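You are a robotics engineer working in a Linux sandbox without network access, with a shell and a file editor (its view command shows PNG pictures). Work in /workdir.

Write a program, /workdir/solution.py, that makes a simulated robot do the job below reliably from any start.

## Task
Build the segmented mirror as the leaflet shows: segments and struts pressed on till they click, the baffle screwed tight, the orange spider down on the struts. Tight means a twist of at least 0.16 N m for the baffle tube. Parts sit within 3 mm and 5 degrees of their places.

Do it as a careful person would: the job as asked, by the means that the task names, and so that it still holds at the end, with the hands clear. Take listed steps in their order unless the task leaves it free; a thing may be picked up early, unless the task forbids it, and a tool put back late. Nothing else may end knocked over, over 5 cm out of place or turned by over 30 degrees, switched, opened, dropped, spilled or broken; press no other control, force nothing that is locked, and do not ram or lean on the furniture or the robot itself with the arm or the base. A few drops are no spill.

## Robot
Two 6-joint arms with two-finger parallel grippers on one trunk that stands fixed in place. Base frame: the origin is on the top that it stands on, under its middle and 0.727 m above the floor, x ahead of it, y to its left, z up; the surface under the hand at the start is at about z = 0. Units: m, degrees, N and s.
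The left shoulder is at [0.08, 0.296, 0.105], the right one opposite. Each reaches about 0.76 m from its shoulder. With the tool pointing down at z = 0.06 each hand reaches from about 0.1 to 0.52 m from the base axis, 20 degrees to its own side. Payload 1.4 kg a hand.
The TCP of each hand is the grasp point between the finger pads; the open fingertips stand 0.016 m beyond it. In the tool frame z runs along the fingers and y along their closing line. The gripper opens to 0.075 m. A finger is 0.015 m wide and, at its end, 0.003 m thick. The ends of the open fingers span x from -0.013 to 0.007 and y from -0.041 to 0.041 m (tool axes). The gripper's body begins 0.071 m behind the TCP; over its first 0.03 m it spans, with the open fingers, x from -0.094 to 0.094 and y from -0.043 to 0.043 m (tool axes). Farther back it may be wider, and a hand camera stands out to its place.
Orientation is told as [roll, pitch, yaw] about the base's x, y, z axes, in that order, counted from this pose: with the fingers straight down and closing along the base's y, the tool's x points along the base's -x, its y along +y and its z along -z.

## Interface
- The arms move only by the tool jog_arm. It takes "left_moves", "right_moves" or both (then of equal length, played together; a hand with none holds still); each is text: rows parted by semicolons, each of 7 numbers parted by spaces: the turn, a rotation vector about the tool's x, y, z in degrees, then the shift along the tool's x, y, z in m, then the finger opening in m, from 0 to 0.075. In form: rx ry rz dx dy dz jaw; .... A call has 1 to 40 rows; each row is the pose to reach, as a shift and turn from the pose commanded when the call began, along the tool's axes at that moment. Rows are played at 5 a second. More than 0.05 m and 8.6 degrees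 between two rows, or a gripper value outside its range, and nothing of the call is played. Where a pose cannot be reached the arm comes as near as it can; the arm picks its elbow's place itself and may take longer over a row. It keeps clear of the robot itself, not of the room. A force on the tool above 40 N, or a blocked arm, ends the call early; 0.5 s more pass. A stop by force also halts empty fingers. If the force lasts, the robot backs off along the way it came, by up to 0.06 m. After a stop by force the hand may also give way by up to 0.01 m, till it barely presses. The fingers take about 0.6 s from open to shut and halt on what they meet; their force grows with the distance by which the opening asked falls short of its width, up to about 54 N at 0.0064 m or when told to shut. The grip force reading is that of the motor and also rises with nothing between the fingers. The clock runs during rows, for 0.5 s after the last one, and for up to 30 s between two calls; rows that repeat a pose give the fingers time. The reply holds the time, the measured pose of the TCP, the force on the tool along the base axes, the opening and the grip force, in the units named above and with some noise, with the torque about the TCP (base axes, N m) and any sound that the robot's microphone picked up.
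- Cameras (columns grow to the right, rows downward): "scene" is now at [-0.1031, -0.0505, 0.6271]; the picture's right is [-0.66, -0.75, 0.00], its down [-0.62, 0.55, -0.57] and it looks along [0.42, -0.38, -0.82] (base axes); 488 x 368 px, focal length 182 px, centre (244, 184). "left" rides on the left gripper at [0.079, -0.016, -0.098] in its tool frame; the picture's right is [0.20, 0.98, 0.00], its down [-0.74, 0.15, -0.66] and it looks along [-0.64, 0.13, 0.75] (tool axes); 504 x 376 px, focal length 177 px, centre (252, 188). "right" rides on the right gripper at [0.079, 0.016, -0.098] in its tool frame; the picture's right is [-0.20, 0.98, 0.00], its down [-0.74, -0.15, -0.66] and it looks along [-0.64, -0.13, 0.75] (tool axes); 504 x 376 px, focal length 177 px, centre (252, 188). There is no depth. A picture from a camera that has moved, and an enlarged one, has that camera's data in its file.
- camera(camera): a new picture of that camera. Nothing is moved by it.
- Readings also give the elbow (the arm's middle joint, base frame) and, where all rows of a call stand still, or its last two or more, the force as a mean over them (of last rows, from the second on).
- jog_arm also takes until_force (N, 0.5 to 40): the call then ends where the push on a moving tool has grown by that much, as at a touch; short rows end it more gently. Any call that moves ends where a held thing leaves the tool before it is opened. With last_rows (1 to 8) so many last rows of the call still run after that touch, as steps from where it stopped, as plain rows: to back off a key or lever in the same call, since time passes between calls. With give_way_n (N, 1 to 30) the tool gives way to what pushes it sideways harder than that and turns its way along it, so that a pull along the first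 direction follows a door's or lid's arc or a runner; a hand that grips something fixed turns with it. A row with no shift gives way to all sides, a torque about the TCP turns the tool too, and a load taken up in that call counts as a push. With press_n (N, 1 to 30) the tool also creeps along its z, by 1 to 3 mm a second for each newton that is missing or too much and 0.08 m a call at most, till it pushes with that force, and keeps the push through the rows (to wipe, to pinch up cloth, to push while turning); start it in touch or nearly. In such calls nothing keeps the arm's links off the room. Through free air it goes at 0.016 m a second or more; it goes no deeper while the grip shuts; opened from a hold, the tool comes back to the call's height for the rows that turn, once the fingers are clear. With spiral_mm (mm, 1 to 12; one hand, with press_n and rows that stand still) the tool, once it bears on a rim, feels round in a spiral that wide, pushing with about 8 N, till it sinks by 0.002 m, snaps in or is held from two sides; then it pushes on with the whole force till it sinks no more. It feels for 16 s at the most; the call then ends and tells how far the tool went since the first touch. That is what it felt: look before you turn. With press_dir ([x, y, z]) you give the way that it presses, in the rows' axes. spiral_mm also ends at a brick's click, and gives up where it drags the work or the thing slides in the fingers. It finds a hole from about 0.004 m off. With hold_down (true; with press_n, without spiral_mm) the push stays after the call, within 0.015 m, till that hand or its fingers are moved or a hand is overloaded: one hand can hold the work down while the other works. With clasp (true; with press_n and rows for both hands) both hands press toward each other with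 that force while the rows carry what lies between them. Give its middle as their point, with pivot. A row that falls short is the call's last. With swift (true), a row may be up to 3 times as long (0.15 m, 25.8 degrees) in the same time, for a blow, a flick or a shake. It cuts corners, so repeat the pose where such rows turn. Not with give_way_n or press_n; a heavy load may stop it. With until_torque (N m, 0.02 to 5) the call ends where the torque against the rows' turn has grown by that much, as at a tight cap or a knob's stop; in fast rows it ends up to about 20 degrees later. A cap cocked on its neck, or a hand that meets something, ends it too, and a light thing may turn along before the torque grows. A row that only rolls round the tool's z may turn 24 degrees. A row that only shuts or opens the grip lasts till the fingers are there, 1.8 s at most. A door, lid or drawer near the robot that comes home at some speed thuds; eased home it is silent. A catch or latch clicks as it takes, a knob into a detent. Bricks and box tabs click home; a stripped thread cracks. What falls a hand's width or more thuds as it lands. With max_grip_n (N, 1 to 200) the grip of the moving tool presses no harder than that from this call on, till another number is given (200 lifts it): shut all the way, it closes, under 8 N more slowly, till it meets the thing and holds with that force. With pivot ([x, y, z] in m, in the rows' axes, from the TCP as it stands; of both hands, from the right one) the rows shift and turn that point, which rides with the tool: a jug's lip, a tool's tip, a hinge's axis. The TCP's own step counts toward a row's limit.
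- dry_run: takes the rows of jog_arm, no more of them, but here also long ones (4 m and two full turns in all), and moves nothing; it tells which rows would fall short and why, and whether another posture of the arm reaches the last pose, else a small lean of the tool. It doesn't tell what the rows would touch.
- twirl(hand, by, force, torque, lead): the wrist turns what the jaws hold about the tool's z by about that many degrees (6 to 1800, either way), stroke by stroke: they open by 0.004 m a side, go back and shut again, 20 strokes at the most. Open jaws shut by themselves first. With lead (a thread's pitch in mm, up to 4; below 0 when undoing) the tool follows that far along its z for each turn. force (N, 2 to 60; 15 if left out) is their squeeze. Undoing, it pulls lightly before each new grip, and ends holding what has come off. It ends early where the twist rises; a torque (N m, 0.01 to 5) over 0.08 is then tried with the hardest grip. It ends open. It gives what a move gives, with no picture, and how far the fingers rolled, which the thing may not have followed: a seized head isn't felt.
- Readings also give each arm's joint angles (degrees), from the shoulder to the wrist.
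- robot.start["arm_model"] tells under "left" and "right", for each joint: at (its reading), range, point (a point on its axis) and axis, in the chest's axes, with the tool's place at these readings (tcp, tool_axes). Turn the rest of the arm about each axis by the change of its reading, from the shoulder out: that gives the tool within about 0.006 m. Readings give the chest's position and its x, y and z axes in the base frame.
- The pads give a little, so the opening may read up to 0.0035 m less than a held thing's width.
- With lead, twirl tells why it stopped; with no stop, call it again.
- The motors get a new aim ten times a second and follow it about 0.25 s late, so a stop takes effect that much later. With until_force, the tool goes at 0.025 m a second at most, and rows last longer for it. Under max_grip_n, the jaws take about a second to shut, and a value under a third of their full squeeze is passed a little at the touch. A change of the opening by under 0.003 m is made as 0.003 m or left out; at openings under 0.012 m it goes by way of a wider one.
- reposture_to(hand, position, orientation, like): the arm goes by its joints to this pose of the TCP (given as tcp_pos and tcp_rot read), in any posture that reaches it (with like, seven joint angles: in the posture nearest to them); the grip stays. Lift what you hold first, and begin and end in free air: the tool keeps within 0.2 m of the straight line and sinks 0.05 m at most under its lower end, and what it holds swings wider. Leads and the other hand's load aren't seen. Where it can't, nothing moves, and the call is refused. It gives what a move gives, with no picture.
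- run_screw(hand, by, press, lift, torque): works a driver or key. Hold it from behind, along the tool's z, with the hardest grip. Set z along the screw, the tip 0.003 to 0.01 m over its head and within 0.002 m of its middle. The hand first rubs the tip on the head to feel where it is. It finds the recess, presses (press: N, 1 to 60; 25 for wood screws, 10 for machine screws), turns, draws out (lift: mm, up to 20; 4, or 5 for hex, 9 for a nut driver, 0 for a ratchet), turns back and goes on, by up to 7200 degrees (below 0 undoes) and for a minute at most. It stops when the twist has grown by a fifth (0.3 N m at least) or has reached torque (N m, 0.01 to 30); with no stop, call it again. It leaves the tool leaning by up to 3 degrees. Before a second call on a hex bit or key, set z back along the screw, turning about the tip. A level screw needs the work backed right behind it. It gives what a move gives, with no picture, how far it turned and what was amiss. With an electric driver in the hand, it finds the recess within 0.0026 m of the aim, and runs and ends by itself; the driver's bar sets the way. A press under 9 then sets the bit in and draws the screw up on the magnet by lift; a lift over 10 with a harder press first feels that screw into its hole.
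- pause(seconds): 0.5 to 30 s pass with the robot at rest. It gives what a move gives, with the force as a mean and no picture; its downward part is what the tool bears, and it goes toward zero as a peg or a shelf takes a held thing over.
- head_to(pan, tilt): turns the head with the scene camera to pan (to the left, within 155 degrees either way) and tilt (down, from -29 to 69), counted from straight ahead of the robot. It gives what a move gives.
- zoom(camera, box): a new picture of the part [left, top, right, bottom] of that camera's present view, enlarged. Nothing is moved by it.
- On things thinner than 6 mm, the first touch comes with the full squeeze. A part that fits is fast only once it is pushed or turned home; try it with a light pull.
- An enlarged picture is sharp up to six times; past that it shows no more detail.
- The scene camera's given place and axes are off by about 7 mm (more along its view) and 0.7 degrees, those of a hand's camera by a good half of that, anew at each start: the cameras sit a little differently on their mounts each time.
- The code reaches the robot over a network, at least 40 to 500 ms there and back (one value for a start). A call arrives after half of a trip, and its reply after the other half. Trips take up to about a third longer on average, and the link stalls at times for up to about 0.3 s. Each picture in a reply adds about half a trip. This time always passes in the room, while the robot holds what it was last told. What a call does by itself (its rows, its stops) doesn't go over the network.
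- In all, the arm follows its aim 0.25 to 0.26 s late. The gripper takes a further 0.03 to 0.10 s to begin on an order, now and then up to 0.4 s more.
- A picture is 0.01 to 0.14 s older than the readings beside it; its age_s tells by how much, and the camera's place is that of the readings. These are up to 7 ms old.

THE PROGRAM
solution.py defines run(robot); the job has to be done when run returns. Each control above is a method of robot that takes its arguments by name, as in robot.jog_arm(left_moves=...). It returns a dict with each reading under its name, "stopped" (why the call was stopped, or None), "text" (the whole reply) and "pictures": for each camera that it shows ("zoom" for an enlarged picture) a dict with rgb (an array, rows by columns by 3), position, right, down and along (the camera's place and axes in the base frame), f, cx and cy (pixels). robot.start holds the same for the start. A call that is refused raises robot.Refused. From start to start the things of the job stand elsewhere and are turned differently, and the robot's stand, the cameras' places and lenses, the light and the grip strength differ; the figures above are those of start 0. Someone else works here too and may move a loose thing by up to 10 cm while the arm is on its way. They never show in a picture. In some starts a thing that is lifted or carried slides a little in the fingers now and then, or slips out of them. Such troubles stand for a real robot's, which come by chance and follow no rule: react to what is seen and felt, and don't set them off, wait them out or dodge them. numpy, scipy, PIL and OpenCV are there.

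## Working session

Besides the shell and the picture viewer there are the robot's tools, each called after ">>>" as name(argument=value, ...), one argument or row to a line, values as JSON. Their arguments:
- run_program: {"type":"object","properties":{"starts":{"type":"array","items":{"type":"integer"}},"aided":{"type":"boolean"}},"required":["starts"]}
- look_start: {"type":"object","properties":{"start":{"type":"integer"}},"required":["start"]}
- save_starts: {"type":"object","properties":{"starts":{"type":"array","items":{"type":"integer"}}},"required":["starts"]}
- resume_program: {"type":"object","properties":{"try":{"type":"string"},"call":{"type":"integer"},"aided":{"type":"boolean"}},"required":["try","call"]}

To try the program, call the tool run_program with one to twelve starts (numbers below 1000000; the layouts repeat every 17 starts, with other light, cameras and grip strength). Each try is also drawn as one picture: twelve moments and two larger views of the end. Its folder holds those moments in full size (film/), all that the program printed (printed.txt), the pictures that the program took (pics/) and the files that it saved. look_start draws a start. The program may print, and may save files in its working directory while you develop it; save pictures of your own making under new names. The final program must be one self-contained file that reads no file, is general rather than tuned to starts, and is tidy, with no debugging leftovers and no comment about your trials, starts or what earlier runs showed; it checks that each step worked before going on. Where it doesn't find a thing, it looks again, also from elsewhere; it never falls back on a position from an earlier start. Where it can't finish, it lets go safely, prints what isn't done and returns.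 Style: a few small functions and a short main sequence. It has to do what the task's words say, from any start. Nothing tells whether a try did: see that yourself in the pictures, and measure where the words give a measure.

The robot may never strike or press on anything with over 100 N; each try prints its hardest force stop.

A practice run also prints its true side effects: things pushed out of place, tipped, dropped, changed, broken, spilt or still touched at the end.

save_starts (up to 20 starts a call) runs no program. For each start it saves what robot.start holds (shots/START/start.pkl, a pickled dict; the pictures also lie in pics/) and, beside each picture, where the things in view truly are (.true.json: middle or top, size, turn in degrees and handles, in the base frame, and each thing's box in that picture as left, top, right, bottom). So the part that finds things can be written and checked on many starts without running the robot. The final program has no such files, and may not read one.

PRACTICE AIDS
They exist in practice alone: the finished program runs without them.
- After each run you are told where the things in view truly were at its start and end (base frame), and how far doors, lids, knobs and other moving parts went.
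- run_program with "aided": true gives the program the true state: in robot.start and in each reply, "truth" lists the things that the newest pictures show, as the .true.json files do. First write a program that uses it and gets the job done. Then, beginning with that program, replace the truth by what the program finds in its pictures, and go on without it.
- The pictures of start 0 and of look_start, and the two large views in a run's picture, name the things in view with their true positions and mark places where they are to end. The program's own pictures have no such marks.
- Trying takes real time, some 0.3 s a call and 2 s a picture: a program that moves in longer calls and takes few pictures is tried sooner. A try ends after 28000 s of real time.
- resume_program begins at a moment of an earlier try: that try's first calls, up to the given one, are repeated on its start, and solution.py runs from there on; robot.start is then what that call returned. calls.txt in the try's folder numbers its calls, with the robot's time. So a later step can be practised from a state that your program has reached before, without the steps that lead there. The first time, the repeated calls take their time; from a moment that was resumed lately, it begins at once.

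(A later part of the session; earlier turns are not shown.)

```bash
cd /workdir; cat dev/c_vision.py dev/d_arm.py
```

```text
from a_geom import *  #dev


# ---------------------------------------------------------------- fitting shapes to pictures

class View:
    """A picture with its camera's pose, and the bodies (pose, solids) that may hide things."""

    def __init__(self, picture, camera, bodies=()):
        self.rgb = np.asarray(picture["rgb"], np.float32)
        self.f, self.centre = picture["f"], np.array([picture["cx"], picture["cy"]]) - 0.5
        self.camera, self.bodies = camera, list(bodies)
        red, green, blue = self.channels = cv2.split(cv2.GaussianBlur(self.rgb, (0, 0), 0.7))
        self.cues = {"dark": -np.maximum(np.maximum(red, green), blue) / 128,
                     "white": red / 128, "blue": -red / 128,
                     "gold": 2 * (red - blue) / (red + blue + 60),
                     "glare": np.maximum(np.minimum(red, green) - 225, 0) / 50,
                     "orange": 3 * (red - np.maximum(green, blue)) / (red + green + 60)}
        self.cues["card"] = self.cues["gold"]

    def unhidden(self):
        bare = copy.copy(self)
        bare.bodies = []
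        return bare

    def pixels(self, points):
        local = (np.asarray(points) - self.camera[:3, 3]) @ self.camera[:3, :3]
        return self.f * local[..., :2] / np.maximum(local[..., 2:], 1e-3) + self.centre

    def rays(self, pixels):
        flat = (pixels - self.centre) / self.f
        return np.c_[flat, np.ones(len(flat))] @ self.camera[:3, :3].T

    def inside(self, pixels, margin=0):
        size = np.array(self.rgb.shape[1::-1]) - 1
        return ((pixels >= margin) & (pixels <= size - margin)).all(-1)

    def first_hit(self, pixels, bodies):
        """For each pixel the nearest solid of these bodies (or None), and its depth."""
        rays = self.rays(pixels)
        hit, depth = np.full(len(rays), None), np.full(len(rays), np.inf)
        for T, solids in bodies:
            origin, local = apply(inv(T), self.camera[:3, 3]), rays @ T[:3, :3]
            for solid in solids:
                d = solid.depth(origin, local)
                hit[d < depth], depth = solid, np.minimum(depth, d)
        return hit, depth


def told_camera(picture):
    T = np.eye(4)
    axes = np.array([picture["right"], picture["down"], picture["along"]]).T
    T[:3, :3], T[:3, 3] = Rotation.from_matrix(axes).as_matrix(), picture["position"]
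    return T


def photograph(robot, camera, whole, points=None):
    """A new picture, enlarged as far as these points stay in it. whole is the camera's full view."""
    size = np.array(whole.rgb.shape[1::-1])
    pixels = np.clip([(0, 0), size] if points is None else whole.pixels(points), 0, size)
    half = size / 2 * max((np.ptp(pixels, axis=0) / size).max(), 1 / 6)
    if half[0] > 0.42 * size[0]:
        return robot.camera(camera=camera)["pictures"][camera]
    middle = np.clip((pixels.min(0) + pixels.max(0)) / 2, half, size - half)
    box = [int(round(edge)) for edge in (*(middle - half), *(middle + half))]
    return robot.zoom(camera=camera, box=box)["pictures"]["zoom"]


def silhouette(view, T, solid, spacing):
    """Evenly spaced points of a solid's outline, with their outward directions in the picture."""
    world = apply(T, solid.corners)
    if ((world - view.camera[:3, 3]) @ view.camera[:3, 2]).min() < 0.005:
        return np.zeros((0, 3)), np.zeros((0, 2))
    flat = view.pixels(world)
    loop = cv2.convexHull(flat.astype(np.float32), returnPoints=False)[:, 0]
    loop = np.r_[loop, loop[0]]
    sides = np.diff(flat[loop], axis=0)
    run = np.r_[0, np.cumsum(norm(sides, axis=1) + 1e-9)]
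    marks = np.linspace(0, run[-1], int(np.clip(run[-1] / spacing, 12, 200)), endpoint=False)
    side = np.searchsorted(run, marks, "right") - 1
    share = ((marks - run[side]) / np.diff(run)[side])[:, None]
    points = solid.corners[loop[side]] * (1 - share) + solid.corners[loop[side + 1]] * share
    return points, sides[side][:, ::-1] * (1, -1) / np.diff(run)[side, None]


def outline(view, T, solids, spacing=3, margin=2.0):
    """The part of a thing's outline that should show: points, outward directions, colours."""
    pieces = [(s, *silhouette(view, T, s, spacing)) for s in solids if s.colour]
    owner = np.concatenate([np.full(len(p), s) for s, p, _ in pieces])
    points, out = np.vstack([p[1] for p in pieces]), np.vstack([p[2] for p in pieces])
    world = apply(T, points)
    keep = view.inside(view.pixels(world), 3)
    owner, points, out, world = owner[keep], points[keep], out[keep], world[keep]
    pixels, bodies = view.pixels(world), [(T, solids), *view.bodies]
    within, _ = view.first_hit(pixels - out * min(margin, 1.0), bodies)
    beyond, depth = view.first_hit(pixels + out * margin, bodies)
    own_depth = (world - view.camera[:3, 3]) @ view.camera[:3, 2]
    colour = np.array([s.colour for s in owner], object)
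    behind = np.array([s.colour if s else "" for s in beyond], object)
    keep = (within == owner) & (depth > own_depth - 0.006) & (behind != colour)
    return points[keep], out[keep], colour[keep]


def sample(image, pixels):
    return ndimage.map_coordinates(image, [pixels[..., 1], pixels[..., 0]], order=1, mode="nearest")


def drops(view, colours, inner, outer):
    """How much more of its colour each outline point has at its inner pixels than at its outer ones."""
    drop = np.zeros(inner.shape[:-1])
    for colour in set(colours):
        own = colours == colour
        across = lambda cue: sample(view.cues[cue], inner[own]) - sample(view.cues[cue], outer[own])
        drop[own] = across(colour) + (np.maximum(across("glare"), 0) if colour == "gold" else 0)
    return drop


def edges(view, pixels, out, colours, reach):
    """How far out from each pixel its colour ends, and whether such an edge is there."""
    steps = np.arange(-reach - 2.5, reach + 2.6, 0.5)
    across = pixels[:, None] + steps[:, None] * out[:, None]
    drop, steps = drops(view, colours, across[:, :-4], across[:, 4:]), steps[2:-2]
    rows = np.arange(len(drop))[:, None]
    best = (drop * (1 - 0.4 * (steps / (reach + 0.5)) ** 2))[:, 3:-3].argmax(1)[:, None] + 3
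    found = (drop[rows, best] > np.maximum(drop[rows, best + (-1, 1)] - 0.01, 0.06)).all(1)
    rgb = np.stack([sample(channel, across) for channel in view.channels], -1)
    change = norm(rgb[:, :-4] - rgb[:, 4:], axis=2)
    best += change[rows, best + np.arange(-2, 3)].argmax(1)[:, None] - 2
    a, b, c = change[rows, best + (-1, 0, 1)].T
    return steps[best[:, 0]] + 0.5 * np.clip(0.5 * (c - a) / np.maximum(2 * b - a - c, 1e-6), -0.5, 0.5), found


@dataclass
class Fit:
    pose: np.ndarray
    share: float    # of the outline that should show, the part that lies on an edge
    count: float    # outline points that lie on an edge


def strength(found):
    return found.share * max(found.count, 0)


def fit(views, guess, solids, spread, reach=0.004):
    """Move a thing from a guess until its outline lies on the edges in the views.

    spread tells how far it may be off, in its own axes: three shifts, then three turns.
    """
    x, spread = np.zeros(6), np.array(spread, float)
    moved = lambda y: guess @ pose(y[:3] * spread[:3], y[3:] * spread[3:])
    for narrowing in (1, 0.7, 0.45, 0.25, 0.1, 0):
        slopes, gaps, scales, expected = [], [], [], 0
        for view in views:
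            T = moved(x)
            span = max(2.0, narrowing * reach * view.f / norm(T[:3, 3] - view.camera[:3, 3]))
            points, out, colours = outline(view, T, solids)
            pixels = view.pixels(apply(T, points))
            gap, found = edges(view, pixels, out, colours, span)
            nudged = [view.pixels(apply(moved(x + 0.01 * e), points)) for e in np.eye(6)]
            slopes.append(((np.array(nudged) - pixels) * out).sum(2).T[found] / 0.01)
            gaps.append(gap[found])
            scales.append(np.full(found.sum(), span / 2))
            expected += len(points)
        slope, gap, scale = np.vstack(slopes), np.concatenate(gaps), np.concatenate(scales)
        step = np.zeros(6)
        for _ in range(6):
            weight = 1.5 / (1 + ((gap - slope @ step) / scale) ** 2)
            step = np.linalg.solve(slope.T * weight @ slope + np.eye(6), slope.T * weight @ gap - x)
        x += step
    count = int((abs(gap - slope @ step) < 1.2).sum())
    return Fit(moved(x), count / max(expected, 1), count)


def votes(view, T, solids, shifts, band):
    """For each shift of a thing, how many points of its outline part its colour from another; and of how many."""
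    band = max(1.5, band * view.f / norm(T[:3, 3] - view.camera[:3, 3]))
    points, out, colours = outline(view, T, solids, spacing=max(3, band))
    pixels = view.pixels(apply(T, points)[:, None] + shifts)
    drop = drops(view, colours, pixels - band * out[:, None], pixels + band * out[:, None])
    return (np.tanh(drop / 0.3) * view.inside(pixels)).sum(0), len(points)


def slide(views, guesses, solids, shifts, band=0.003):
    """The guess, with one of the shifts, at which a thing's colours match best."""
    best = Fit(guesses[0], 0, 0)
    for T in guesses:
        count, expected = map(sum, zip(*(votes(view, T, solids, shifts, band) for view in views)))
        best = max(best, Fit(pose(shifts[count.argmax()]) @ T, count.max() / max(expected, 1), count.max()), key=strength)
    return best


def spots(view, colour, height, size, centre, radius):
    """Places round a centre where a patch of this colour and size stands out, the plainest first."""
    pitch = 0.004
    axis = np.arange(-radius, radius, pitch)
    grid = np.stack(np.broadcast_arrays(centre[0] + axis[:, None], centre[1] + axis, height), -1)
    pixels = view.pixels(grid)
    top = sample(view.cues[colour], pixels)
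    contrast = ndimage.gaussian_filter(top, 0.5 * size / pitch) - ndimage.gaussian_filter(top, size / pitch)
    peaks = (contrast == ndimage.maximum_filter(contrast, int(2 * size / pitch))) & (contrast > 0.02)
    peaks &= view.inside(pixels) & (np.hypot(axis[:, None], axis) < radius)
    places = grid[peaks][np.argsort(-contrast[peaks])]
    in_front = view.first_hit(view.pixels(places), view.bodies)[1]
    return places[in_front > (places - view.camera[:3, 3]) @ view.camera[:3, 2]] * (1, 1, 0)
from c_vision import *  #dev
from b_parts import *  #dev


# ---------------------------------------------------------------- the arm

OPEN = 0.075
JOINTS = [0, 1, 3, 4, 5, 6]
POINTING_DOWN = pose(turn=(0, np.pi, 0))


class Trouble(Exception):
    """A step did not work out."""


def finger_level(height, jaw, side):
    """The corners of a finger's cross-section at a height above its tip."""
    thick = np.interp(height, [0, 0.027, 0.076], [0.0029, 0.007, 0.0259])
    return [(x, side * (jaw / 2 + y), 0.014 - height)
            for x in (0.0055 + 0.031 * height, -0.0068 - 0.86 * height)
            for y in (0.043 * height - 0.0002, thick)]


def hand_solids(jaw, colour=None):
    pieces = [(0, 0.027, colour), (0.027, 0.055, colour), (0.055, 0.082, None)]
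    fingers = [Solid(finger_level(a, jaw, side) + finger_level(b, jaw, side), c)
               for side in (1, -1) for a, b, c in pieces]
    return fingers + [block((-0.094, 0.012), (-0.055, 0.055), (-0.17, -0.06))]


def hand_balls(jaw, camera):
    """Balls (x, y, z, radius) that fill the hand, in the tool's axes."""
    balls = row_of_balls((-0.044, 0, -0.11), (-0.044, 0, -0.17), 0.033, 3)
    balls += row_of_balls((-0.02, camera[1], -0.11), camera + (0, 0, -0.008), 0.009, 7)
    balls += [(*(camera + (0.005, 0, -0.006)), 0.019)]
    for y in (-0.036, -0.012, 0.012, 0.036):
        balls += row_of_balls((-0.078, y, -0.082), (-0.004, y, -0.082), 0.018, 5)
    for side, height in itertools.product((1, -1), (0.002, 0.01, 0.019, 0.03, 0.043, 0.057, 0.072)):
        corners = np.array(finger_level(height, jaw, side))
        radius = abs(corners[1, 1] - corners[0, 1]) / 2 + 0.0005
        front, back = corners[:2].mean(0) - (radius / 2, 0, 0), corners[2:].mean(0) + (radius, 0, 0)
        balls += row_of_balls(front, back, radius, 3 + int(height / 0.015))
    return np.array(balls)


class Chain:
    """The kinematics of one arm, for many postures at once."""

    def __init__(self, start, side):
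        model, chest = start["arm_model"][side], np.array(start["chest position"])
        self.rest, self.limits = np.radians(model["at"])[JOINTS], np.radians(model["range"])[JOINTS]
        self.points, axes = np.array(model["point"])[JOINTS] + chest, np.array(model["axis"])[JOINTS]
        self.axes = axes / norm(axes, axis=1)[:, None]
        self.home = pose(model["tcp"] + chest, Rotation.from_matrix(model["tool_axes"]).inv().as_rotvec())
        self.base = self.points[0] * (1, 1, 0)

    def frames(self, q):
        """The tool's poses, and the joints' points and axes."""
        q = np.atleast_2d(q)
        R, shift, points, axes = np.tile(np.eye(3), (len(q), 1, 1)), np.zeros((len(q), 3)), [], []
        for point, axis, angle in zip(self.points, self.axes, (q - self.rest).T[:, :, None, None]):
            points.append(R @ point + shift)
            axes.append(R @ axis)
            K = np.cross(np.eye(3), axis)
            R = R @ (np.eye(3) + np.sin(angle) * K + (1 - np.cos(angle)) * K @ K)
            shift = points[-1] - R @ point
        T = np.tile(np.eye(4), (len(q), 1, 1))
        T[:, :3, :3], T[:, :3, 3] = R, shift
        return T @ self.home, np.stack(points, 1), np.stack(axes, 1)

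    def solve(self, goals, seed=None):
        """Postures for the poses, and whether each pose is reached."""
        goals = np.reshape(goals, (-1, 4, 4))
        q = np.tile(np.radians([0, 15, 100, 45, 90, 0]) if seed is None else seed, (len(goals), 1))
        if seed is None:
            wrist = goals[:, :3] @ (-0.044, 0, -0.17, 1) - self.base
            way = np.arctan2(wrist[:, 1], wrist[:, 0]) - bearing(self.points[3] - self.base)
            q[:, 0] = self.rest[0] + way * self.axes[0, 2]
        for _ in range(30):
            T, points, axes = self.frames(q)
            miss = np.c_[goals[:, :3, 3] - T[:, :3, 3], 0.1 * turn_of(goals @ inv(T))]
            if abs(miss).max() < 1e-6:
                break
            slope = np.concatenate([np.cross(axes, T[:, None, :3, 3] - points), 0.1 * axes], 2)
            step = np.linalg.solve(slope @ slope.swapaxes(1, 2) + 1e-5 * np.eye(6), slope @ miss[..., None])
            q = q + step[..., 0] / np.maximum(1, abs(step).max(1) / 0.5)
        return q, norm(miss, axis=1) < 2e-4

    def burden(self, q):
        """The torque of the arm's own weight on each joint."""
        _, points, axes = self.frames(q)
        load = np.zeros(points.shape[:2])
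        for joint, mass, centre in ((1, 1.4, points[:, 1:3].mean(1)), (2, 1.0, points[:, 2:4].mean(1)),
                                    (3, 0.5, points[:, 4]), (5, 0.9, points[:, 5] - 0.03 * axes[:, 5] * self.axes[5, 2])):
            moment = np.cross(centre[:, None] - points[:, :joint + 1], -9.8 * mass * UP)
            load[:, :joint + 1] += (moment * axes[:, :joint + 1]).sum(2)
        return load


class Arm:
    """One arm, moved by where its tool truly is: its readings are put right by what it has seen."""

    def __init__(self, robot, side):
        self.robot, self.side, self.chain = robot, side, Chain(robot.start, side)
        self.error, self.sightings, self.heard = np.zeros(18), [], []
        self.q, self.jaw = self.chain.rest, OPEN
        self.note(robot.start)
        self.aim = self.read
        self.lens = robot.start["pictures"][side]
        self.told_mount = self.mount = inv(self.read) @ told_camera(self.lens)

    def note(self, reply):
        self.reply = reply
        turn = Rotation.from_euler("xyz", reply[self.side + "_tcp_rot"], degrees=True).as_rotvec()
        self.read = pose(reply[self.side + "_tcp_pos"], turn) @ POINTING_DOWN
        self.width = reply[self.side + "_gripper_width"]
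        self.force = np.array(reply[self.side + "_contact_force"])
        self.take_posture(self.read, np.radians(reply[self.side + "_joint angles"])[JOINTS])
        self.heard += re.findall(r"heard: (.*)", reply["text"])
        return reply

    def take_posture(self, read, seed):
        self.read_q = self.chain.solve(read, seed)[0][0]
        self.q = self.read_q + self.offsets(self.read_q)[0]
        self.tool = self.chain.frames(self.q)[0][0]

    def offsets(self, q, error=None):
        """How far the joints truly stand from their readings."""
        error = self.error if error is None else error
        return error[:6] + error[6:12] * self.chain.burden(q)

    def motor_angles(self, q):
        return q - self.offsets(q - self.offsets(q))

    def reaches(self, goals, seed=None):
        """Postures for the poses, and whether each lies well within the joints' ranges."""
        q, ok = self.chain.solve(goals, seed)
        room = abs(self.motor_angles(q) - self.chain.limits.mean(1)) - np.ptp(self.chain.limits, axis=1) / 2
        return q, ok & (room.max(1) < -2 * DEG) & (q[:, 2] > 22 * DEG) & (q[:, 2] < 157 * DEG)

    def calibrate(self, plate):
        """Fit the joints' errors and the backplate's pose to all sightings of the backplate."""
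        q, seen = (np.array(column) for column in zip(*self.sightings))
        doubt = np.r_[np.array([0.7, 1.5, 1.5, 3, 3, 3, 0.1, 0.15, 0.2, 0.5, 0.5, 0.1]) * DEG,
                      [0.001] * 3, [0.4 * DEG] * 3]

        def misfit(x):
            error = x[:18] * doubt
            cameras = self.chain.frames(q + self.offsets(q, error))[0] @ pose(error[12:15], error[15:]) @ self.mount
            miss = inv(moved(x)) @ cameras @ seen
            return np.r_[miss[:, :3, 3].ravel() / 0.0007, turn_of(miss).ravel() / (0.25 * DEG), x[:18]]

        moved = lambda x: upright(np.r_[plate[:2, 3] + 0.01 * x[18:20], PLATE_TOP], yaw_of(plate) + 0.01 * x[20])
        x = least_squares(misfit, np.r_[self.error / doubt, 0, 0, 0], loss="soft_l1", f_scale=3, max_nfev=12).x
        self.error = x[:18] * doubt
        self.take_posture(self.read, self.read_q)
        return moved(x)

    def tool_at(self, read_q):
        return self.chain.frames(read_q + self.offsets(read_q))[0][0]

    def camera(self, read_q=None):
        tool = self.tool if read_q is None else self.tool_at(read_q)
        return tool @ pose(self.error[12:15], self.error[15:]) @ self.mount

    def find_fingers(self):
        """Learn where the hand camera truly sits from the outline of the open fingers."""
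        fingers = hand_solids(self.width, "dark")
        view = self.look(apply(self.tool, [(x, y, 0) for x in (-0.025, 0.025) for y in (-0.06, 0.06)]))
        view.camera, view.bodies = self.mount, []
        rough = max((slide([view], [pose(UP * z)], fingers, grid(0.012, 0.0015), 0.001)
                     for z in np.arange(-0.012, 0.013, 0.003)), key=lambda match: match.share)
        seen = fit([view], rough.pose, fingers, [0.004] * 3 + [1e-5] * 3, 0.002)
        print("    fingers", fmt(seen.pose), rough.share, seen.share)  #dbg
        if seen.share > 0.4:
            self.mount = inv(seen.pose) @ self.mount

    def send(self, aims, **options):
        """Play commanded poses as rows; tell whether they were played to the end."""
        for first in range(0, len(aims), 40):
            part = aims[first:first + 40]
            rows = [np.r_[turn_of(T) / DEG, T[:3, 3], self.jaw] for T in inv(self.aim) @ part]
            text = ";".join(" ".join(f"{value:.5f}" for value in row) for row in rows)
            reply = self.note(self.robot.jog_arm(**{self.side + "_moves": text}, **options))
            short = bool(reply["stopped"]) or "out of reach" in reply["text"]
            self.aim = self.read if short or "press_n" in options else part[-1]
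            if short:
                return False
        return True

    def follow(self, postures, pace=1.0, **options):
        """Go through the postures, starting and stopping gently."""
        line = np.vstack([np.linspace(a, b, 25) for a, b in zip([self.q, *postures], postures)])
        T = self.chain.frames(line)[0]
        hops = inv(T[:-1]) @ T[1:]
        effort = np.maximum(norm(hops[:, :3, 3], axis=1) / 0.03, norm(turn_of(hops), axis=1) / (6 * DEG))
        run = np.r_[0, np.cumsum(effort / pace + 1e-9)]
        count = int(run[-1]) + 3
        speeds = np.minimum(np.minimum(np.arange(count) + 1, np.arange(count, 0, -1)), 3)
        marks = np.cumsum(np.r_[speeds, 0]) / speeds.sum() * run[-1]
        q = np.array([np.interp(marks, run, joint) for joint in line.T]).T
        arrived = self.send(self.chain.frames(self.motor_angles(q))[0], **options)
        lag = inv(self.aim) @ self.read
        if norm(lag[:3, 3]) > 0.006 or norm(turn_of(lag)) > 2 * DEG:
            self.aim = self.read
        return arrived

    def line(self, goal, count=6):
        """Postures along the straight way to a pose."""
        hop = inv(self.tool) @ goal
        shares = np.arange(1, count + 1) / count
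        return self.chain.solve([self.tool @ pose(s * hop[:3, 3], s * turn_of(hop)) for s in shares], self.q)[0]

    def shift(self, goal, pace=0.5, **options):
        return self.follow(self.line(goal), pace, **options)

    def settle(self, goal, point=(0, 0, 0), within=0.0005):
        """Work off the joints' friction until a point that rides with the tool is where it should be."""
        for _ in range(8):
            miss = inv(self.tool) @ goal
            shift, turn = apply(miss, point) - point, turn_of(miss)
            if norm(shift) < within and norm(turn) < 0.5 * DEG:
                break
            turn = turn * (norm(turn) > 0.35 * DEG)
            step = pose(point + shift, turn) @ pose(np.negative(point))
            self.send([self.aim @ step] * 2)

    def grip(self, jaw, **options):
        self.jaw = jaw
        return self.send([self.aim] * 3, **options)

    def solids(self):
        """The whole arm, roughly, in the base's axes."""
        joints = self.chain.frames(self.q)[1][0, 1:]
        cube = 0.04 * np.array(list(itertools.product((-1, 1), repeat=3)))
        links = [Solid(np.vstack([a + cube, b + cube])) for a, b in zip(joints, joints[1:])]
        return links + placed(self.tool, hand_solids(self.jaw) + [block((0, 0.1), (-0.035, 0.035), (-0.125, -0.085))])

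    def look(self, points=None, bodies=()):
        """A picture from the hand camera, enlarged round these points if any are given."""
        picture = photograph(self.robot, self.side, View(self.lens, self.camera()), points)
        self.take_posture(told_camera(picture) @ inv(self.told_mount), self.read_q)
        return View(picture, self.camera(), [(self.tool, hand_solids(self.width)), *bodies])


def grasp_pose(tip, heading, tilt=0.0):
    """The tool's pose with the middle of its fingertips at a point, leaning out along a heading."""
    return upright(tip, heading) @ pose(turn=(0, -tilt, 0)) @ POINTING_DOWN @ pose((0.0006, 0, -0.014))
```

```bash
cd /workdir; cat dev/e_plan.py dev/f_find.py
```

```text
from d_arm import *  #dev


# ---------------------------------------------------------------- keeping clear

def clearance(arm, postures, balls, bodies):
    """For each posture, the least room between the bodies and the arm with these balls at its tool."""
    T, joints, _ = arm.chain.frames(postures)
    links = np.concatenate([np.linspace(joints[:, k], joints[:, k + 1], n, axis=1)
                            for k, n in ((1, 6), (2, 6), (3, 2))], 1)[:, 3:]
    centres = np.concatenate([balls[:, :3] @ T[:, :3, :3].swapaxes(1, 2) + T[:, None, :3, 3], links], 1)
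    radii = np.broadcast_to(np.r_[balls[:, 3], [0.045] * links.shape[1]], centres.shape[:2])
    room = np.full(radii.shape, 0.05)
    for place, solids in bodies:
        local = apply(inv(place), centres)
        for solid in solids:
            near = ((local - solid.middle) ** 2).sum(2) < (solid.radius + radii + 0.05) ** 2
            room[near] = np.minimum(room[near], solid.gap(local[near]) - radii[near])
    return room.min(1)


def ways(arm, goal):
    """Ways to a posture, the shortest first: straight, or with the arm drawn in or up as it swings."""
    drawn = [grasp_pose(arm.chain.base + polar(r, 0, z), 0, tilt * DEG)
             for r in (0.11, 0.16, 0.22, 0.28, 0.35, 0.42, 0.5) for z in (0.06, 0.09, 0.12, 0.15, 0.19, 0.24, 0.3)
             for tilt in (0, 20, 40, 60)]
    folds, ok = arm.reaches(drawn)
    options = [[goal]]
    for fold in folds[ok]:
        first, last = (np.r_[q[0], fold[1:5], q[5]] for q in (arm.q, goal))
        options += [[(first + last) / 2, goal], [first, goal], [last, goal], [first, last, goal]]
    length = lambda way: norm(np.diff([arm.q, *way], axis=0) * (1, 1, 1, 0.6, 0.6, 0.3), axis=1).sum()
    return sorted(options, key=length)


def route(arm, goal, balls, bodies, margin=0.025):
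    """A way to a posture that keeps a margin from the bodies, or as much of it as its ends do."""
    ends = clearance(arm, [arm.q, goal], balls, bodies) - 0.002
    options = ways(arm, goal)
    for wanted in (margin, margin / 3):
        for way in options:
            for hop in (12 * DEG, 2 * DEG):
                line = np.vstack([np.linspace(a, b, 2 + int(abs(b - a).max() / hop))
                                  for a, b in zip([arm.q, *way], way)])
                gone = np.array([abs(line - end).max(1) for end in (arm.q, goal)])
                needed = np.minimum((ends[:, None] + 0.02 * gone).min(0), wanted)
                if (clearance(arm, line, balls, bodies) < needed).any():
                    break
            else:
                return way
    raise Trouble("no clear way for the arm")


def draw_in(arm):
    """Lift the hand and draw it straight back toward its shoulder."""
    radius = norm(arm.tool[:2, 3] - arm.chain.base[:2])
    folds = arm.reaches([grasp_pose(arm.chain.base + (r, 0, 0.165), 0, 15 * DEG) for r in (radius - 0.015, 0.17)])[0]
    arm.follow([np.r_[arm.q[0], fold[1:5], arm.q[5] * share] for fold, share in zip(folds, (1, 0))])
from e_plan import *  #dev


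# ---------------------------------------------------------------- finding things

def pinpoint(view, guess, kind, depth, solids=None):
    """Fit a thing that stands upright, starting from a rough guess whose height is good to a depth."""
    solids, twist = solids or kind.solids, 8 * (kind.turns != ROUND)
    T = slide([view], turned(guess, *range(-twist, twist + 1, 2)), solids, grid(0.02, 0.0025)).pose
    T = fit([view], T, solids, (0.01, 0.01, depth, 0.005, 0.005, 0.1), 0.005).pose
    return fit([view], T, solids, (0.003, 0.003, depth / 2, 0.005, 0.005, 0.05), 0.002)


def likeness(view, T, solids):
    """How well a thing's colours match at a pose; little, if most of it cannot be seen there."""
    shown = len(outline(view, T, solids)[0])
    whole = len(outline(view.unhidden(), T, solids)[0])
    return slide([view], [T], solids, grid(0, 1), 0.002).share * min(1, shown / max(0.6 * whole, 12))


def search(look, kind, centre, radius, wanted=1, allowed=lambda T: True):
    """Up to so many things of a kind round a centre: spotted in a whole picture, proved in a close one."""
    whole, found = look(), []
    places = spots(whole, kind.colour, kind.height, kind.size, centre, radius)
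    guesses = [upright(place + UP * PLATE_TOP * (kind is BACKPLATE)) for place in places]
    yaws = np.arange(0, 360 / kind.turns, kind.yaw_step)
    rough = [slide([whole], turned(T, *yaws), kind.solids, grid(0.8 * kind.size, 0.004), 0.004)
             for T in list(filter(allowed, guesses))[:wanted + 11]]
    for match in sorted(rough, key=lambda m: -m.share)[:wanted + 2]:
        T = match.pose
        if match.share > 0.2 and len(found) < wanted and allowed(T) and all(apart(T, F) > 0.04 for F in found):
            view = look(box_round(T, kind.solids, 0.03))
            refine = lambda guess: pinpoint(view, guess, kind, 0.008 if kind is BACKPLATE else 0.0003)
            best = refine(T)
            best = max([best] + [refine(best.pose @ rival) for rival in kind.rivals], key=strength)
            print("   ", kind.name, round(match.share, 2), fmt(best.pose), round(best.share, 2), best.count, round(likeness(view, best.pose, kind.solids), 2))  #dbg
            if best.share + likeness(view, best.pose, kind.solids) > 1.1:
                found.append(best.pose)
    return found


def fallen_poses(part, lean):
    """The ways that a part may lie on the origin, leaning by so many degrees."""
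    spins = np.arange(0, 360 / part.turns, max(part.yaw_step, 8))
    headings = range(0, 360, 10 if part.turns == ROUND else 40) if lean else [0]
    poses = [spun for heading in headings
             for spun in turned(upright((0, 0, 0), heading * DEG) @ pose(turn=(0, lean * DEG, 0)), *spins)]
    poses = [T @ pose(-UP * part.length / 2) for T in poses]
    return [raised(T, -min(apply(T, solid.corners)[:, 2].min() for solid in part.solids)) for T in poses]


def fit_fallen(views, guess, part, doubt=1.0):
    """Fit a part that may lie anyhow."""
    middle = pose(UP * part.length / 2)
    spread = doubt * np.array([0.005] * 3 + [0.15, 0.15, 1e-4 if part.turns == ROUND else 0.15])
    found = fit(views, guess @ middle, placed(inv(middle), part.solids), spread, 0.006 * doubt)
    return Fit(found.pose @ inv(middle), found.share, found.count)


def find_leaflet(views, plate):
    """The backplate's pose with its x axis toward the leaflet, and the leaflet's pose."""
    options = []
    for frame, across, view in itertools.product(turned(plate, 0, 120, 240), np.arange(-0.16, 0.17, 0.08), views):
        guesses = turned(frame @ pose((0.225, across, -PLATE_TOP)), *range(-102, -77, 4))
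        options.append((slide([view], guesses, PAGE, grid(0.048, 0.008), 0.008), frame))
    match, frame = max(options, key=lambda option: strength(option[0]))
    print("    leaflet", fmt(inv(frame) @ match.pose), match.share, match.count, sorted(round(strength(o[0])) for o in options)[-6:])  #dbg
    if match.share < 0.25:
        raise Trouble("the leaflet was not found")
    return frame, fit(views, match.pose, PAGE, (0.01, 0.01, 0.001, 0.002, 0.002, 0.05), 0.008).pose


@dataclass(eq=False)
class Thing:
    kind: Kind
    pose: np.ndarray
    views: tuple = ()   # that show how it lies, if it has fallen


class Bench:
    """What stands where, as the working arm has it, and the looking that keeps this up to date."""

    def __init__(self, robot):
        self.robot, self.arms = robot, [Arm(robot, side) for side in ("left", "right")]
        self.scene, self.skew = robot.start["pictures"]["scene"], np.eye(4)
        self.fixed = [(np.eye(4), MAST)] + [(pose(arm.chain.base), ARM_FOOT) for arm in self.arms]
        self.arm = self.plate = self.rack = self.held = None
        self.built, self.loose, self.stands, self.tried = list(PLATE), [], [], []

    def bodies(self, without=()):
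        """All that may hide something or be run into, but for the working arm."""
        bodies = self.fixed + [(np.eye(4), arm.solids()) for arm in self.arms if arm is not self.arm]
        bodies += [(T, solids) for T, solids in ((self.plate, self.built), (self.rack, RACK)) if T is not None]
        return [body for body in bodies + [(thing.pose, thing.kind.solids) for thing in self.loose]
                if not any(body[0] is T for T in without)]

    def obstacles(self, without=(), level=0.0):
        """The same with the bench's top, which counts as high as a strut until the rack is found."""
        top = block((-1, 1), (-1, 1), (-0.1, 0.135 if self.rack is None else level))
        return self.bodies(without) + [(np.eye(4), [top]), (self.plate, WALL), (pose(self.arm.chain.base), SHOULDER)]

    def from_above(self, points=None):
        picture = photograph(self.robot, "scene", View(self.scene, self.skew @ told_camera(self.scene)), points)
        if points is None:
            self.scene = picture
        own = [(np.eye(4), self.arm.solids())] if self.arm else []
        return View(picture, self.skew @ told_camera(picture), self.bodies() + own)

    def from_hand(self, points=None, without=()):
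        return self.arm.look(points, self.bodies(without))

    def go(self, goal, load=(), room=-0.002):
        """Bring the tool to a pose by a clear way."""
        posture, ok = self.arm.reaches(goal)
        balls = np.vstack([hand_balls(self.arm.jaw, self.arm.mount[:3, 3]), *load])
        if not ok[0] or clearance(self.arm, posture, balls, self.obstacles())[0] < room:
            raise Trouble("a pose is out of reach")
        if not self.arm.follow(route(self.arm, posture[0], balls, self.obstacles())):
            raise Trouble("the arm was stopped on its way")

    def find_backplate(self):
        """Draw both arms in, find the backplate and choose the arm that stands nearest to it."""
        for arm in self.arms:
            draw_in(arm)
        pan, tilt = self.robot.start["head pan, tilt"]
        for turn in (0, 45, -45, 90, -90):
            if turn:
                self.robot.head_to(pan=float(np.clip(pan + turn, -150, 150)), tilt=55)
            for self.plate in search(self.from_above, BACKPLATE, (0.25, 0), 0.6):
                self.skew = pose(UP * (PLATE_TOP - self.plate[2, 3]))
                self.plate = upright(apply(self.skew, self.plate[:3, 3]), yaw_of(self.plate))
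                self.arm = min(self.arms, key=lambda arm: apart(pose(arm.chain.base), self.plate))
                return
        raise Trouble("the backplate was not found")

    def calibrate(self):
        """Learn the arm's errors from views of the backplate, and find the leaflet in the same views."""
        arm, first, views = self.arm, self.plate, []
        heading = bearing(self.plate[:3, 3] - arm.chain.base)
        for back, height, yaw, tilt in ((0.01, 0.16, 0, 15), (0.01, 0.085, 0, 0), (0, 0.08, 75, 0),
                                        (0, 0.08, -75, 0), (0, 0.1, 0, 28), (0.01, 0.165, 0, 15)):
            tip = self.plate[:3, 3] * (1, 1, 0) - polar(back, heading, -height)
            arm.follow(arm.reaches(grasp_pose(tip, heading + yaw * DEG, tilt * DEG))[0])
            if len(views) == 1:
                arm.find_fingers()
            views.append((arm.look(), arm.read_q))
            if len(views) > 1:
                self.sight_backplate(views[-1][0], first=not arm.sightings)
        for view, read_q in views:
            view.camera = arm.camera(read_q)
            view.bodies = [(arm.tool_at(read_q), hand_solids(OPEN)), (self.plate, PLATE)]
        self.skew = self.plate @ inv(first @ upright((0, 0, 0), 60 * DEG * round((yaw_of(self.plate) - yaw_of(first)) / (60 * DEG)))) @ self.skew
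        self.plate, leaflet = find_leaflet([view for view, _ in views[1:]], self.plate)
        self.fixed.append((leaflet, TENT))

    def sight_backplate(self, view, first):
        """Fit the backplate in a view of the hand camera and put the arm's errors right by it."""
        starts = itertools.product((0, 60), (-0.012, 0, 0.012)) if first else [(0, 0)]
        guesses = [raised(T, rise) for turn, rise in starts for T in turned(self.plate, *range(turn - 6, turn + 7, 3))]
        rough, spread = slide([view], guesses, PLATE, grid(0.036 if first else 0.021, 0.003)), [0.01] * 3 + [0.05] * 3
        seen = max((fit([view], fit([view], T, PLATE, spread, 0.006).pose, PLATE, spread, 0.002)
                    for T in turned(rough.pose, 0, 60)[:1 + first]), key=strength)
        print("    plate", fmt(seen.pose), round(rough.share, 2), round(seen.share, 2), seen.count)  #dbg
        if seen.share > 0.7:
            self.arm.sightings.append((self.arm.read_q, inv(view.camera) @ seen.pose))
            self.plate = self.arm.calibrate(seen.pose)

    def holds(self, T, room):
        """Whether a known body comes as near as this to a point."""
        return any(solid.gap(apply(inv(place), T[:3, 3])) < room for place, solids in self.bodies() for solid in solids)

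    def free_for(self, T, room=0.012):
        """Whether a thing that is not yet known could stand here."""
        local = apply(inv(self.plate), T[:3, 3])
        return -0.32 < local[0] < 0.36 and norm(local[:2]) > 0.098 + room and not self.holds(raised(T, 0.01), room)

    def look_for(self, kind, wanted, look):
        """Search one view for more things of a kind, and note them."""
        for T in search(look, kind, self.plate[:2, 3], 0.58, wanted, self.free_for) if wanted > 0 else []:
            self.stands.append(T[:3, 3].copy())
            if kind is FULL_RACK:
                self.rack = T
                self.loose += [Thing(STRUT, T @ cup) for cup in CUPS]
            else:
                self.loose.append(Thing(kind, T))

    def missing(self, kind, count):
        return int(self.rack is None) if kind is FULL_RACK else count - sum(t.kind is kind for t in self.loose)

    def views_of(self, point):
        """Pictures of a point's surroundings from the hand camera, from three sides."""
        heading, views = bearing(point - self.arm.chain.base), []
        for turn in (60, 0, -60):
            for tilt, distance in itertools.product((10, 30, -15, 45), (0.14, 0.1, 0.19)):
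                try:
                    self.go(backed(grasp_pose(point, heading + turn * DEG, tilt * DEG), distance), room=0.015)
                except Trouble:
                    continue
                views.append(self.from_hand())
                break
        return views

    def suspects(self, views, part, centre, radius):
        """Patches of a part's colour that no known thing accounts for."""
        places = []
        for view in views:
            found = spots(view, part.colour, 0.012, part.size, centre, radius)
            hits = view.first_hit(view.pixels(found + 0.012 * UP), view.bodies)[0]
            for place in [p for p, hit in zip(found, hits) if not hit or hit.colour not in (part.colour, None)][:4]:
                if all(norm(place - other) > max(0.02, part.length / 3) for other in places):
                    places.append(place)
        return places

    def find_fallen(self, part, views, places):
        """The best fit of a part that lies anyhow near one of these places, on the bench or on the backplate."""
        rough = []
        for place, lean in itertools.product(places, part.leans):
            heights = np.arange(0, 0.052 if apart(pose(place), self.plate) < 0.16 else 0.01, 0.008)
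            shifts = (grid(max(0.024, 0.4 * part.length), 0.004) + UP * heights[:, None, None]).reshape(-1, 3)
            rough.append(slide(views, pose(place) @ fallen_poses(part, lean), part.solids, shifts, 0.004))
        fits = [fit_fallen(views, fit_fallen(views, match.pose @ rival, part).pose, part, 0.4)
                for match in sorted(rough, key=strength)[-6:] for rival in [np.eye(4), *part.rivals]]
        for f in sorted(fits, key=strength): print("    fallen", fmt(f.pose @ pose(UP * part.length / 2)), round(f.share, 2), f.count, self.holds(f.pose @ pose(UP * part.length / 2), -0.001))  #dbg
        fits = [found for found in fits if not self.holds(found.pose @ pose(UP * part.length / 2), -0.001)]
        return max(fits, key=strength, default=Fit(None, 0, 0))

    def seek(self, part, last_seen):
        """Find a part that has been dropped or moved: close by at first, then wherever the scene camera hints."""
        for point in itertools.chain([last_seen * (1, 1, 0)], self.hints(part)):
            views = self.views_of(point + 0.015 * UP)
            SEEKS.append((part.name, point, [v.index for v in views], truth(self.robot, ""), [t.pose for t in self.loose]))  #dbg
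            checkpoint(self, f"seek{len(SEEKS)}", views)  #dbg
            found = self.find_fallen(part, views, [point] + self.suspects(views, part, point, 0.16)) if views else None
            if found and found.share > 0.55:
                standing = tilt_of(found.pose) < 6 * DEG and found.pose[2, 3] < 0.009
                T = upright(found.pose[:3, 3], yaw_of(found.pose)) if standing else found.pose
                self.loose.append(Thing(part, T, () if standing else tuple(views)))
                return

    def hints(self, part):
        """Places where the scene camera sees something like a stray part, the likeliest first."""
        view = self.from_above()
        places = [p for p in self.suspects([view], part, self.plate[:2, 3], 0.55) if self.free_for(pose(p), 0)]
        guesses = [T for lean in part.leans for T in fallen_poses(part, lean)]
        shifts = grid(max(0.024, 0.4 * part.length), 0.004)
        matches = [slide([view], pose(place) @ guesses, part.solids, shifts, 0.004) for place in places]
        for match in sorted(matches, key=strength, reverse=True)[:3]:
            yield apply(match.pose, UP * part.length / 2) * (1, 1, 0)

    def survey(self, needs):
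        """Look round with both cameras, from one place after another, until these things are known."""
        heading = bearing(self.plate[:3, 3] - self.arm.chain.base)
        for swing in (None, 45, -45, 90, -90, 0):
            if swing is not None:
                way = heading + swing * DEG
                try:
                    self.go(grasp_pose(self.arm.chain.base + polar(0.18, way, 0.175), way, 20 * DEG), room=0.02)
                except Trouble:
                    continue
            for look in (self.from_above, self.from_hand):
                whole = look()
                for kind, count in needs.items():
                    whole.bodies = self.bodies() + whole.bodies
                    self.look_for(kind, self.missing(kind, count), lambda p=None: whole if p is None else look(p))
                if all(self.missing(*need) <= 0 for need in needs.items()):
                    return
```

```bash
cd /workdir; cat dev/z_log.py tmp/e.py tmp/e_drop.py tmp/brief.sh tmp/off.py tmp/show.py tmp/sub.py dev/build.py; grep -n "stroke\|proof" runs/022_start2/log.txt | head -40
```

```text
import pickle, sys, time
LOG=[]; LIVE=[]
import builtins, os
def print(*a):
    if os.path.basename(sys.argv[0]).startswith('t') and os.getcwd()=='/workdir': builtins.print(*a)
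    else:
        with open('log.txt','a') as f: builtins.print(*a,file=f)
def fmt(T): return f"{np.round(T[:3,3]*1e3,1)} {np.round(Rotation.from_matrix(T[:3,:3]).as_euler('xyz',degrees=True),2)}"
np.set_printoptions(suppress=True,linewidth=200)
_note=Arm.note
def note(self,reply):
    r=_note(self,reply)
    extra=[l for l in r['text'].split('\n') if not l.startswith(('left_','right_','chest','head','clock')) and 'joints allow' not in l]
    extra=[l for l in extra if not l.startswith('stops so far')]
    if VERB or extra: print('   .',r['clock'],'tool',fmt(self.tool@POINTING_DOWN),'F',self.force,'w',self.width,r[self.side+'_finger_force'],extra)
    return r
Arm.note=note; VERB=True
_look=Arm.look
def look(self,*a,**k):
    v=_look(self,*a,**k); LOG.append(dict(rgb=v.rgb.astype('u1'),f=v.f,centre=v.centre,camera=v.camera,tool=self.tool,read_q=self.read_q,width=self.width,clock=self.reply['clock'],pic=None)); v.index=len(LOG)-1; return v
Arm.look=look
def save(**k): pickle.dump(dict(views=LOG,**k),open('log.pkl','wb'))
def truth(robot,name):
    return [t for t in robot.camera(camera='scene')['truth'] if name in t['name']]
def restore(robot,run,start,side='right'):
    L=pickle.load(open(f'/workdir/runs/{run}/log.pkl','rb')); S=pickle.load(open(f'/workdir/shots/{start}/start.pkl','rb'))
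    class R: pass
    r=R(); r.start=S; a=Arm(r,side); a.robot=robot; a.error=L['error']; a.mount=L['mount']; a.note(robot.pause(seconds=0.5)); a.aim=a.read; a.jaw=OPEN if a.reply[side+'_finger_force']<5 else 0
    return a,L['plate']

def truth_check(b):
    T=b.robot.camera(camera='scene').get('truth',[]); S=inv(b.skew)
    for t in b.loose:
        c=apply(S,t.pose[:3,3]); d=[(norm(np.array(u['centre'][:2])-c[:2]),u['name']) for u in T]
        print('  known',t.kind.name,fmt(t.pose),[(round(x*1e3),n) for x,n in sorted(d)[:1]])
    for u in T:
        if u['name']=='leaflet': print('  leaflet true',u['centre'],u['yaw'],'found',fmt(S@b.fixed[-1][0]))

import types, io
def _view(rgb,f,c,cam,bodies): return View(dict(rgb=rgb,f=f,cx=c[0]+.5,cy=c[1]+.5),cam,bodies)
class _P(pickle.Pickler):
    def persistent_id(self,o):
        if o is _view: return ('kind','_view')
        if o is ROBOT[0]: return ('robot',)
        if isinstance(o,Kind): return ('kind',[k for k,v in globals().items() if v is o][0])
        if isinstance(o,type) and globals().get(o.__name__) is o and o.__module__==__name__: return ('kind',o.__name__)
    def reducer_override(self,o):
        if isinstance(o,View): return (_view,(o.rgb.astype('u1'),o.f,o.centre,o.camera,o.bodies))
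        if type(o).__module__==__name__ and not isinstance(o,(type,Kind)): return (object.__new__,(type(o),),o.__dict__)
        return NotImplemented
class _U(pickle.Unpickler):
    def persistent_load(self,p): return ROBOT[0] if p[0]=='robot' else globals()[p[1]]
ROBOT=[None]; CALLS=[0]
class Counting:
    def __init__(self,r): self._r=r; self.start=r.start; self.Refused=r.Refused
    def __getattr__(self,n):
        f=getattr(self._r,n)
        def g(**k):
            CALLS[0]+=1
            if CALLS[0]>1300 or time.process_time()>1500: raise SystemError('too many calls')
            return f(**k)
        return g
SEEKS=[]
def checkpoint(b,name,extra=None):
    b.extra=extra
    with open(f'cp_{name}.pkl','wb') as f: _P(f).dump((CALLS[0],b))
    b.extra=None
    print('== checkpoint',name,'call',CALLS[0],'clock',b.arm.reply['clock'])
def resume(robot,run,name):
    ROBOT[0]=robot; CALLS[0],b=_U(open(f'/workdir/runs/{run}/cp_{name}.pkl','rb')).load(); return b

FITS=[]; _fit=fit
def fit(views,guess,solids,spread,reach=0.004):
    r=_fit(views,guess,solids,spread,reach)
    idx=[v.index for v in views if hasattr(v,'index')]
    if idx: FITS.append(dict(views=idx,guess=guess,pose=r.pose,share=r.share,count=r.count,solids=[(s.corners,s.colour) for s in solids] if len(solids)<12 else len(solids),spread=spread))
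    return r
def save(**k): pickle.dump(dict(views=LOG,fits=FITS,seeks=SEEKS,**k),open('log.pkl','wb'))
RESUME=None
LAST=11
def run(robot):
    global VERB; VERB=False
    robot=ROBOT[0]=Counting(robot); b=None
    try:
        if RESUME: b=resume(robot,*RESUME); first=RESUME[1]
        else:
            b=Bench(robot); first=0
            b.find_backplate(); b.calibrate(); print('errors',np.round(b.arm.error[:12]/DEG,2),np.round(b.arm.error[12:]*1e3,1))
            b.survey({FULL_RACK:1,SEGMENT:6,BAFFLE:1,SPIDER:1}); truth_check(b)
        for k in range(first,LAST):
            checkpoint(b,k); mount(b,*STEPS[k])
        checkpoint(b,LAST)
    except Trouble as t: print('FAILED',t)
    finally:
        save(error=b.arm and b.arm.error,mount=b.arm and b.arm.mount,plate=b.plate)
def drop(b,part,seat,where,tilt=0):
    pick(b,part,b.plate@seat); arm=b.arm
    if where is None: P=raised(free_spot(b),0.035)
    else:
        rad=bearing(arm.chain.base-b.plate[:3,3])+where[1]*DEG
        P=best_turn(b,[upright(b.plate[:3,3]*(1,1,0)+polar(where[0],rad,where[2]),a*DEG) for a in (0,20,40)])
    carry(b,P)
    if tilt: arm.shift(arm.tool@pose(turn=(0,tilt*DEG,0)))
    print('#### drop',part.name,fmt(arm.tool@b.held.pose))
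    arm.grip(0.07); recover(b)
    print('#### truth',[(t['centre'],t['yaw'],t['tilt']) for t in SEEKS[-1][3] if part.name.split()[-1] in t['name']])
    print('#### found',fmt(inv(b.skew)@b.loose[-1].pose@pose(UP*part.length/2)),b.loose[-1].kind.name)
def run(robot):
    global VERB; VERB=False
    robot=ROBOT[0]=Counting(robot); b=None
    try:
        b=Bench(robot)
        b.find_backplate(); b.calibrate()
        b.survey({FULL_RACK:1,SEGMENT:6,BAFFLE:1,SPIDER:1}); truth_check(b)
        for k,(part,seat,where,tilt) in enumerate([(SEGMENT,PEGS[0],(0.112,70,0.07),0),(SEGMENT,PEGS[1],(0.04,0,0.08),0),(STRUT,SOCKETS[0],None,12),(BAFFLE,STEPS[6][1],None,35),(STRUT,SOCKETS[1],None,-12)]):
            checkpoint(b,k)
            try:
                drop(b,part,seat,where,tilt)
                if any(t.views for t in b.loose): mount(b,part,seat)
            except Trouble as t:
                print('FAILED',t)
                if b.held: let_go(b)
    finally:
        save(error=b.arm and b.arm.error,mount=b.arm and b.arm.mount,plate=b.plate)
# usage: brief.sh runprefix : the notable lines of each log
for d in /workdir/runs/$1_start*; do echo "=== $(basename $d) last: $(grep checkpoint $d/log.txt | tail -1)"; grep -E "trying again|FAILED|SLID|LOST|spiral|stopped|reach" $d/log.txt | grep -v "torque grew" | cut -c1-${2:-200} | uniq | head -${3:-10}; head -c 1500 $d/printed.txt | tail -12; done
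import sys; sys.path.insert(0,'/workdir')
import solution; from solution import *
solution.VERB=False
class Fake: pass
def load(run,k): return resume(Fake(),run,k)
import sys; sys.path.insert(0,'/workdir/dev')
from dbg import *
# usage: show.py run cols scale idx...
L=pickle.load(open(f'/workdir/runs/{sys.argv[1]}/log.pkl','rb'))
if len(sys.argv)==2:
    for i,v in enumerate(L['views']): print(i,v['clock'],round(v['f']),v['width'],fmt(v['tool']))
else:
    sc=float(sys.argv[3]); sheet([cv2.resize(L['views'][int(i)]['rgb'],None,fx=sc,fy=sc,interpolation=cv2.INTER_AREA if sc<1 else cv2.INTER_CUBIC) for i in sys.argv[4:]],'/workdir/tmp/a.png',int(sys.argv[2]))
def sub(p,*pairs):
    p='/workdir/dev/'+p; s=open(p).read()
    for a,b in pairs:
        assert s.count(a)>=1,(p,a)
        s=s.replace(a,b)
    open(p,'w').write(s)
def between(p,a,b,new):
    p='/workdir/dev/'+p; s=open(p).read(); i=s.index(a); j=s.index(b,i+1) if b else len(s)
    open(p,'w').write(s[:i]+new+s[j:])
import sys, re, os
out=[]; drop=('#dev',) if os.environ.get('FINAL') is None else ('#dev','#dbg')
for f in sys.argv[1:]:
    out.append(''.join(l for l in open(f) if not l.rstrip().endswith(drop)).strip('\n'))
open('/workdir/solution.py','w').write('\n\n\n'.join(out)+'\n')
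255:      stroke 113 True [0.03, 0.02, 0.05] [ 1.9 -0.4  0.3] [-1.   0.8 51.4] [179.95  -0.37 143.05]
256:      stroke 226 True [-0.01, -0.03, 0.02] [5.1 0.3 1. ] [-1.5  1.4 50.7] [-179.96   -0.26  142.85]
257:      stroke 339 True [-0.15, 0.07, 0.08] [ 3.7 -0.5  3.5] [-1.5  1.4 52.1] [179.75  -0.38 143.25]
258:      stroke 453 True [0.04, 0.05, 0.04] [ 4.6 -2.1  0.9] [-1.9  0.7 51.6] [179.92   0.04 142.76]
259:      stroke 565 True [0.0, 0.07, 0.02] [ 4.1 -0.1  1.9] [-0.8  0.7 51.8] [179.75  -0.28 143.25]
260:      stroke 679 True [-0.09, 0.06, 0.0] [-3.  -0.4  0.7] [-0.9  0.3 52.1] [179.73  -0.07 142.96]
261:      stroke 792 True [-0.02, 0.14, 0.06] [ 3.3 -1.   3.6] [-0.9 -0.3 52.5] [179.73   0.03 142.86]
262:      stroke 905 True [-0.04, -0.06, 0.04] [-0.3 -0.8 -0.9] [-1.   0.3 51.3] [179.83  -0.07 142.96]
263:      stroke 1018 True [-0.07, 0.03, 0.04] [ 1.2 -0.1  2.2] [-0.4  0.3 52.4] [179.83   0.03 143.06]
264:      stroke 1131 True [0.0, 0.0, 0.05] [4.  0.4 1.7] [-1.2  1.  51.5] [179.75  -0.38 143.25]
265:      stroke 1244 True [-0.02, 0.03, 0.08] [ 3.6 -1.4  0.9] [-1.9  1.6 51.5] [179.85  -0.37 143.05]
266:      stroke 1357 True [0.02, 0.04, 0.06] [ 4.5 -0.2  1.8] [-1.7  0.8 51.3] [-179.96   -0.26  142.86]
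267:      stroke 1470 True [-0.02, 0.05, 0.03] [6.2 0.2 1.5] [-1.   1.7 51.4] [-179.96   -0.26  143.05]
268:      stroke 1584 True [0.02, -0.03, 0.04] [ 0.8 -0.3 -0.3] [-2.2  1.7 51.5] [179.84  -0.26 142.75]
269:      stroke 1697 True [-0.03, -0.05, 0.01] [-1.3 -0.4 -1.2] [-2.   2.  51.6] [179.94  -0.26 142.86]
270:      stroke 1811 True [0.04, -0.06, 0.05] [ 4.2 -0.9  2. ] [-2.   1.2 51.8] [179.84  -0.17 143.06]
271:      stroke 1924 True [0.0, -0.01, 0.06] [ 4.7 -1.1  0.8] [-1.5  1.5 52.1] [179.94  -0.26 142.76]
272:      stroke 2037 True [-0.04, -0.03, 0.05] [-1.5  0.3 -1.4] [-1.2  1.  51. ] [-179.97   -0.16  142.76]
273:      stroke 2151 True [0.01, -0.05, 0.03] [ 4.2 -0.6  0.6] [-1.6  0.9 51.6] [179.94  -0.26 142.85]
274:      stroke 2264 True [-0.01, 0.0, 0.05] [ 3.8 -1.1  1.5] [-1.9  1.  51.6] [179.94  -0.16 142.86]
275:      stroke 2378 True [0.01, 0.04, 0.05] [ 5.1 -0.7  0.6] [-1.7  0.7 51.8] [-179.97   -0.05  142.76]
276:      stroke 2491 True [-0.02, 0.07, 0.05] [ 4.4 -1.6  2. ] [-1.5  0.5 51.8] [179.83  -0.06 142.86]
277:      stroke 2604 True [-0.05, 0.07, 0.05] [ 4.5 -0.8  2.1] [-2.5  0.9 52. ] [179.84  -0.27 143.05]
```

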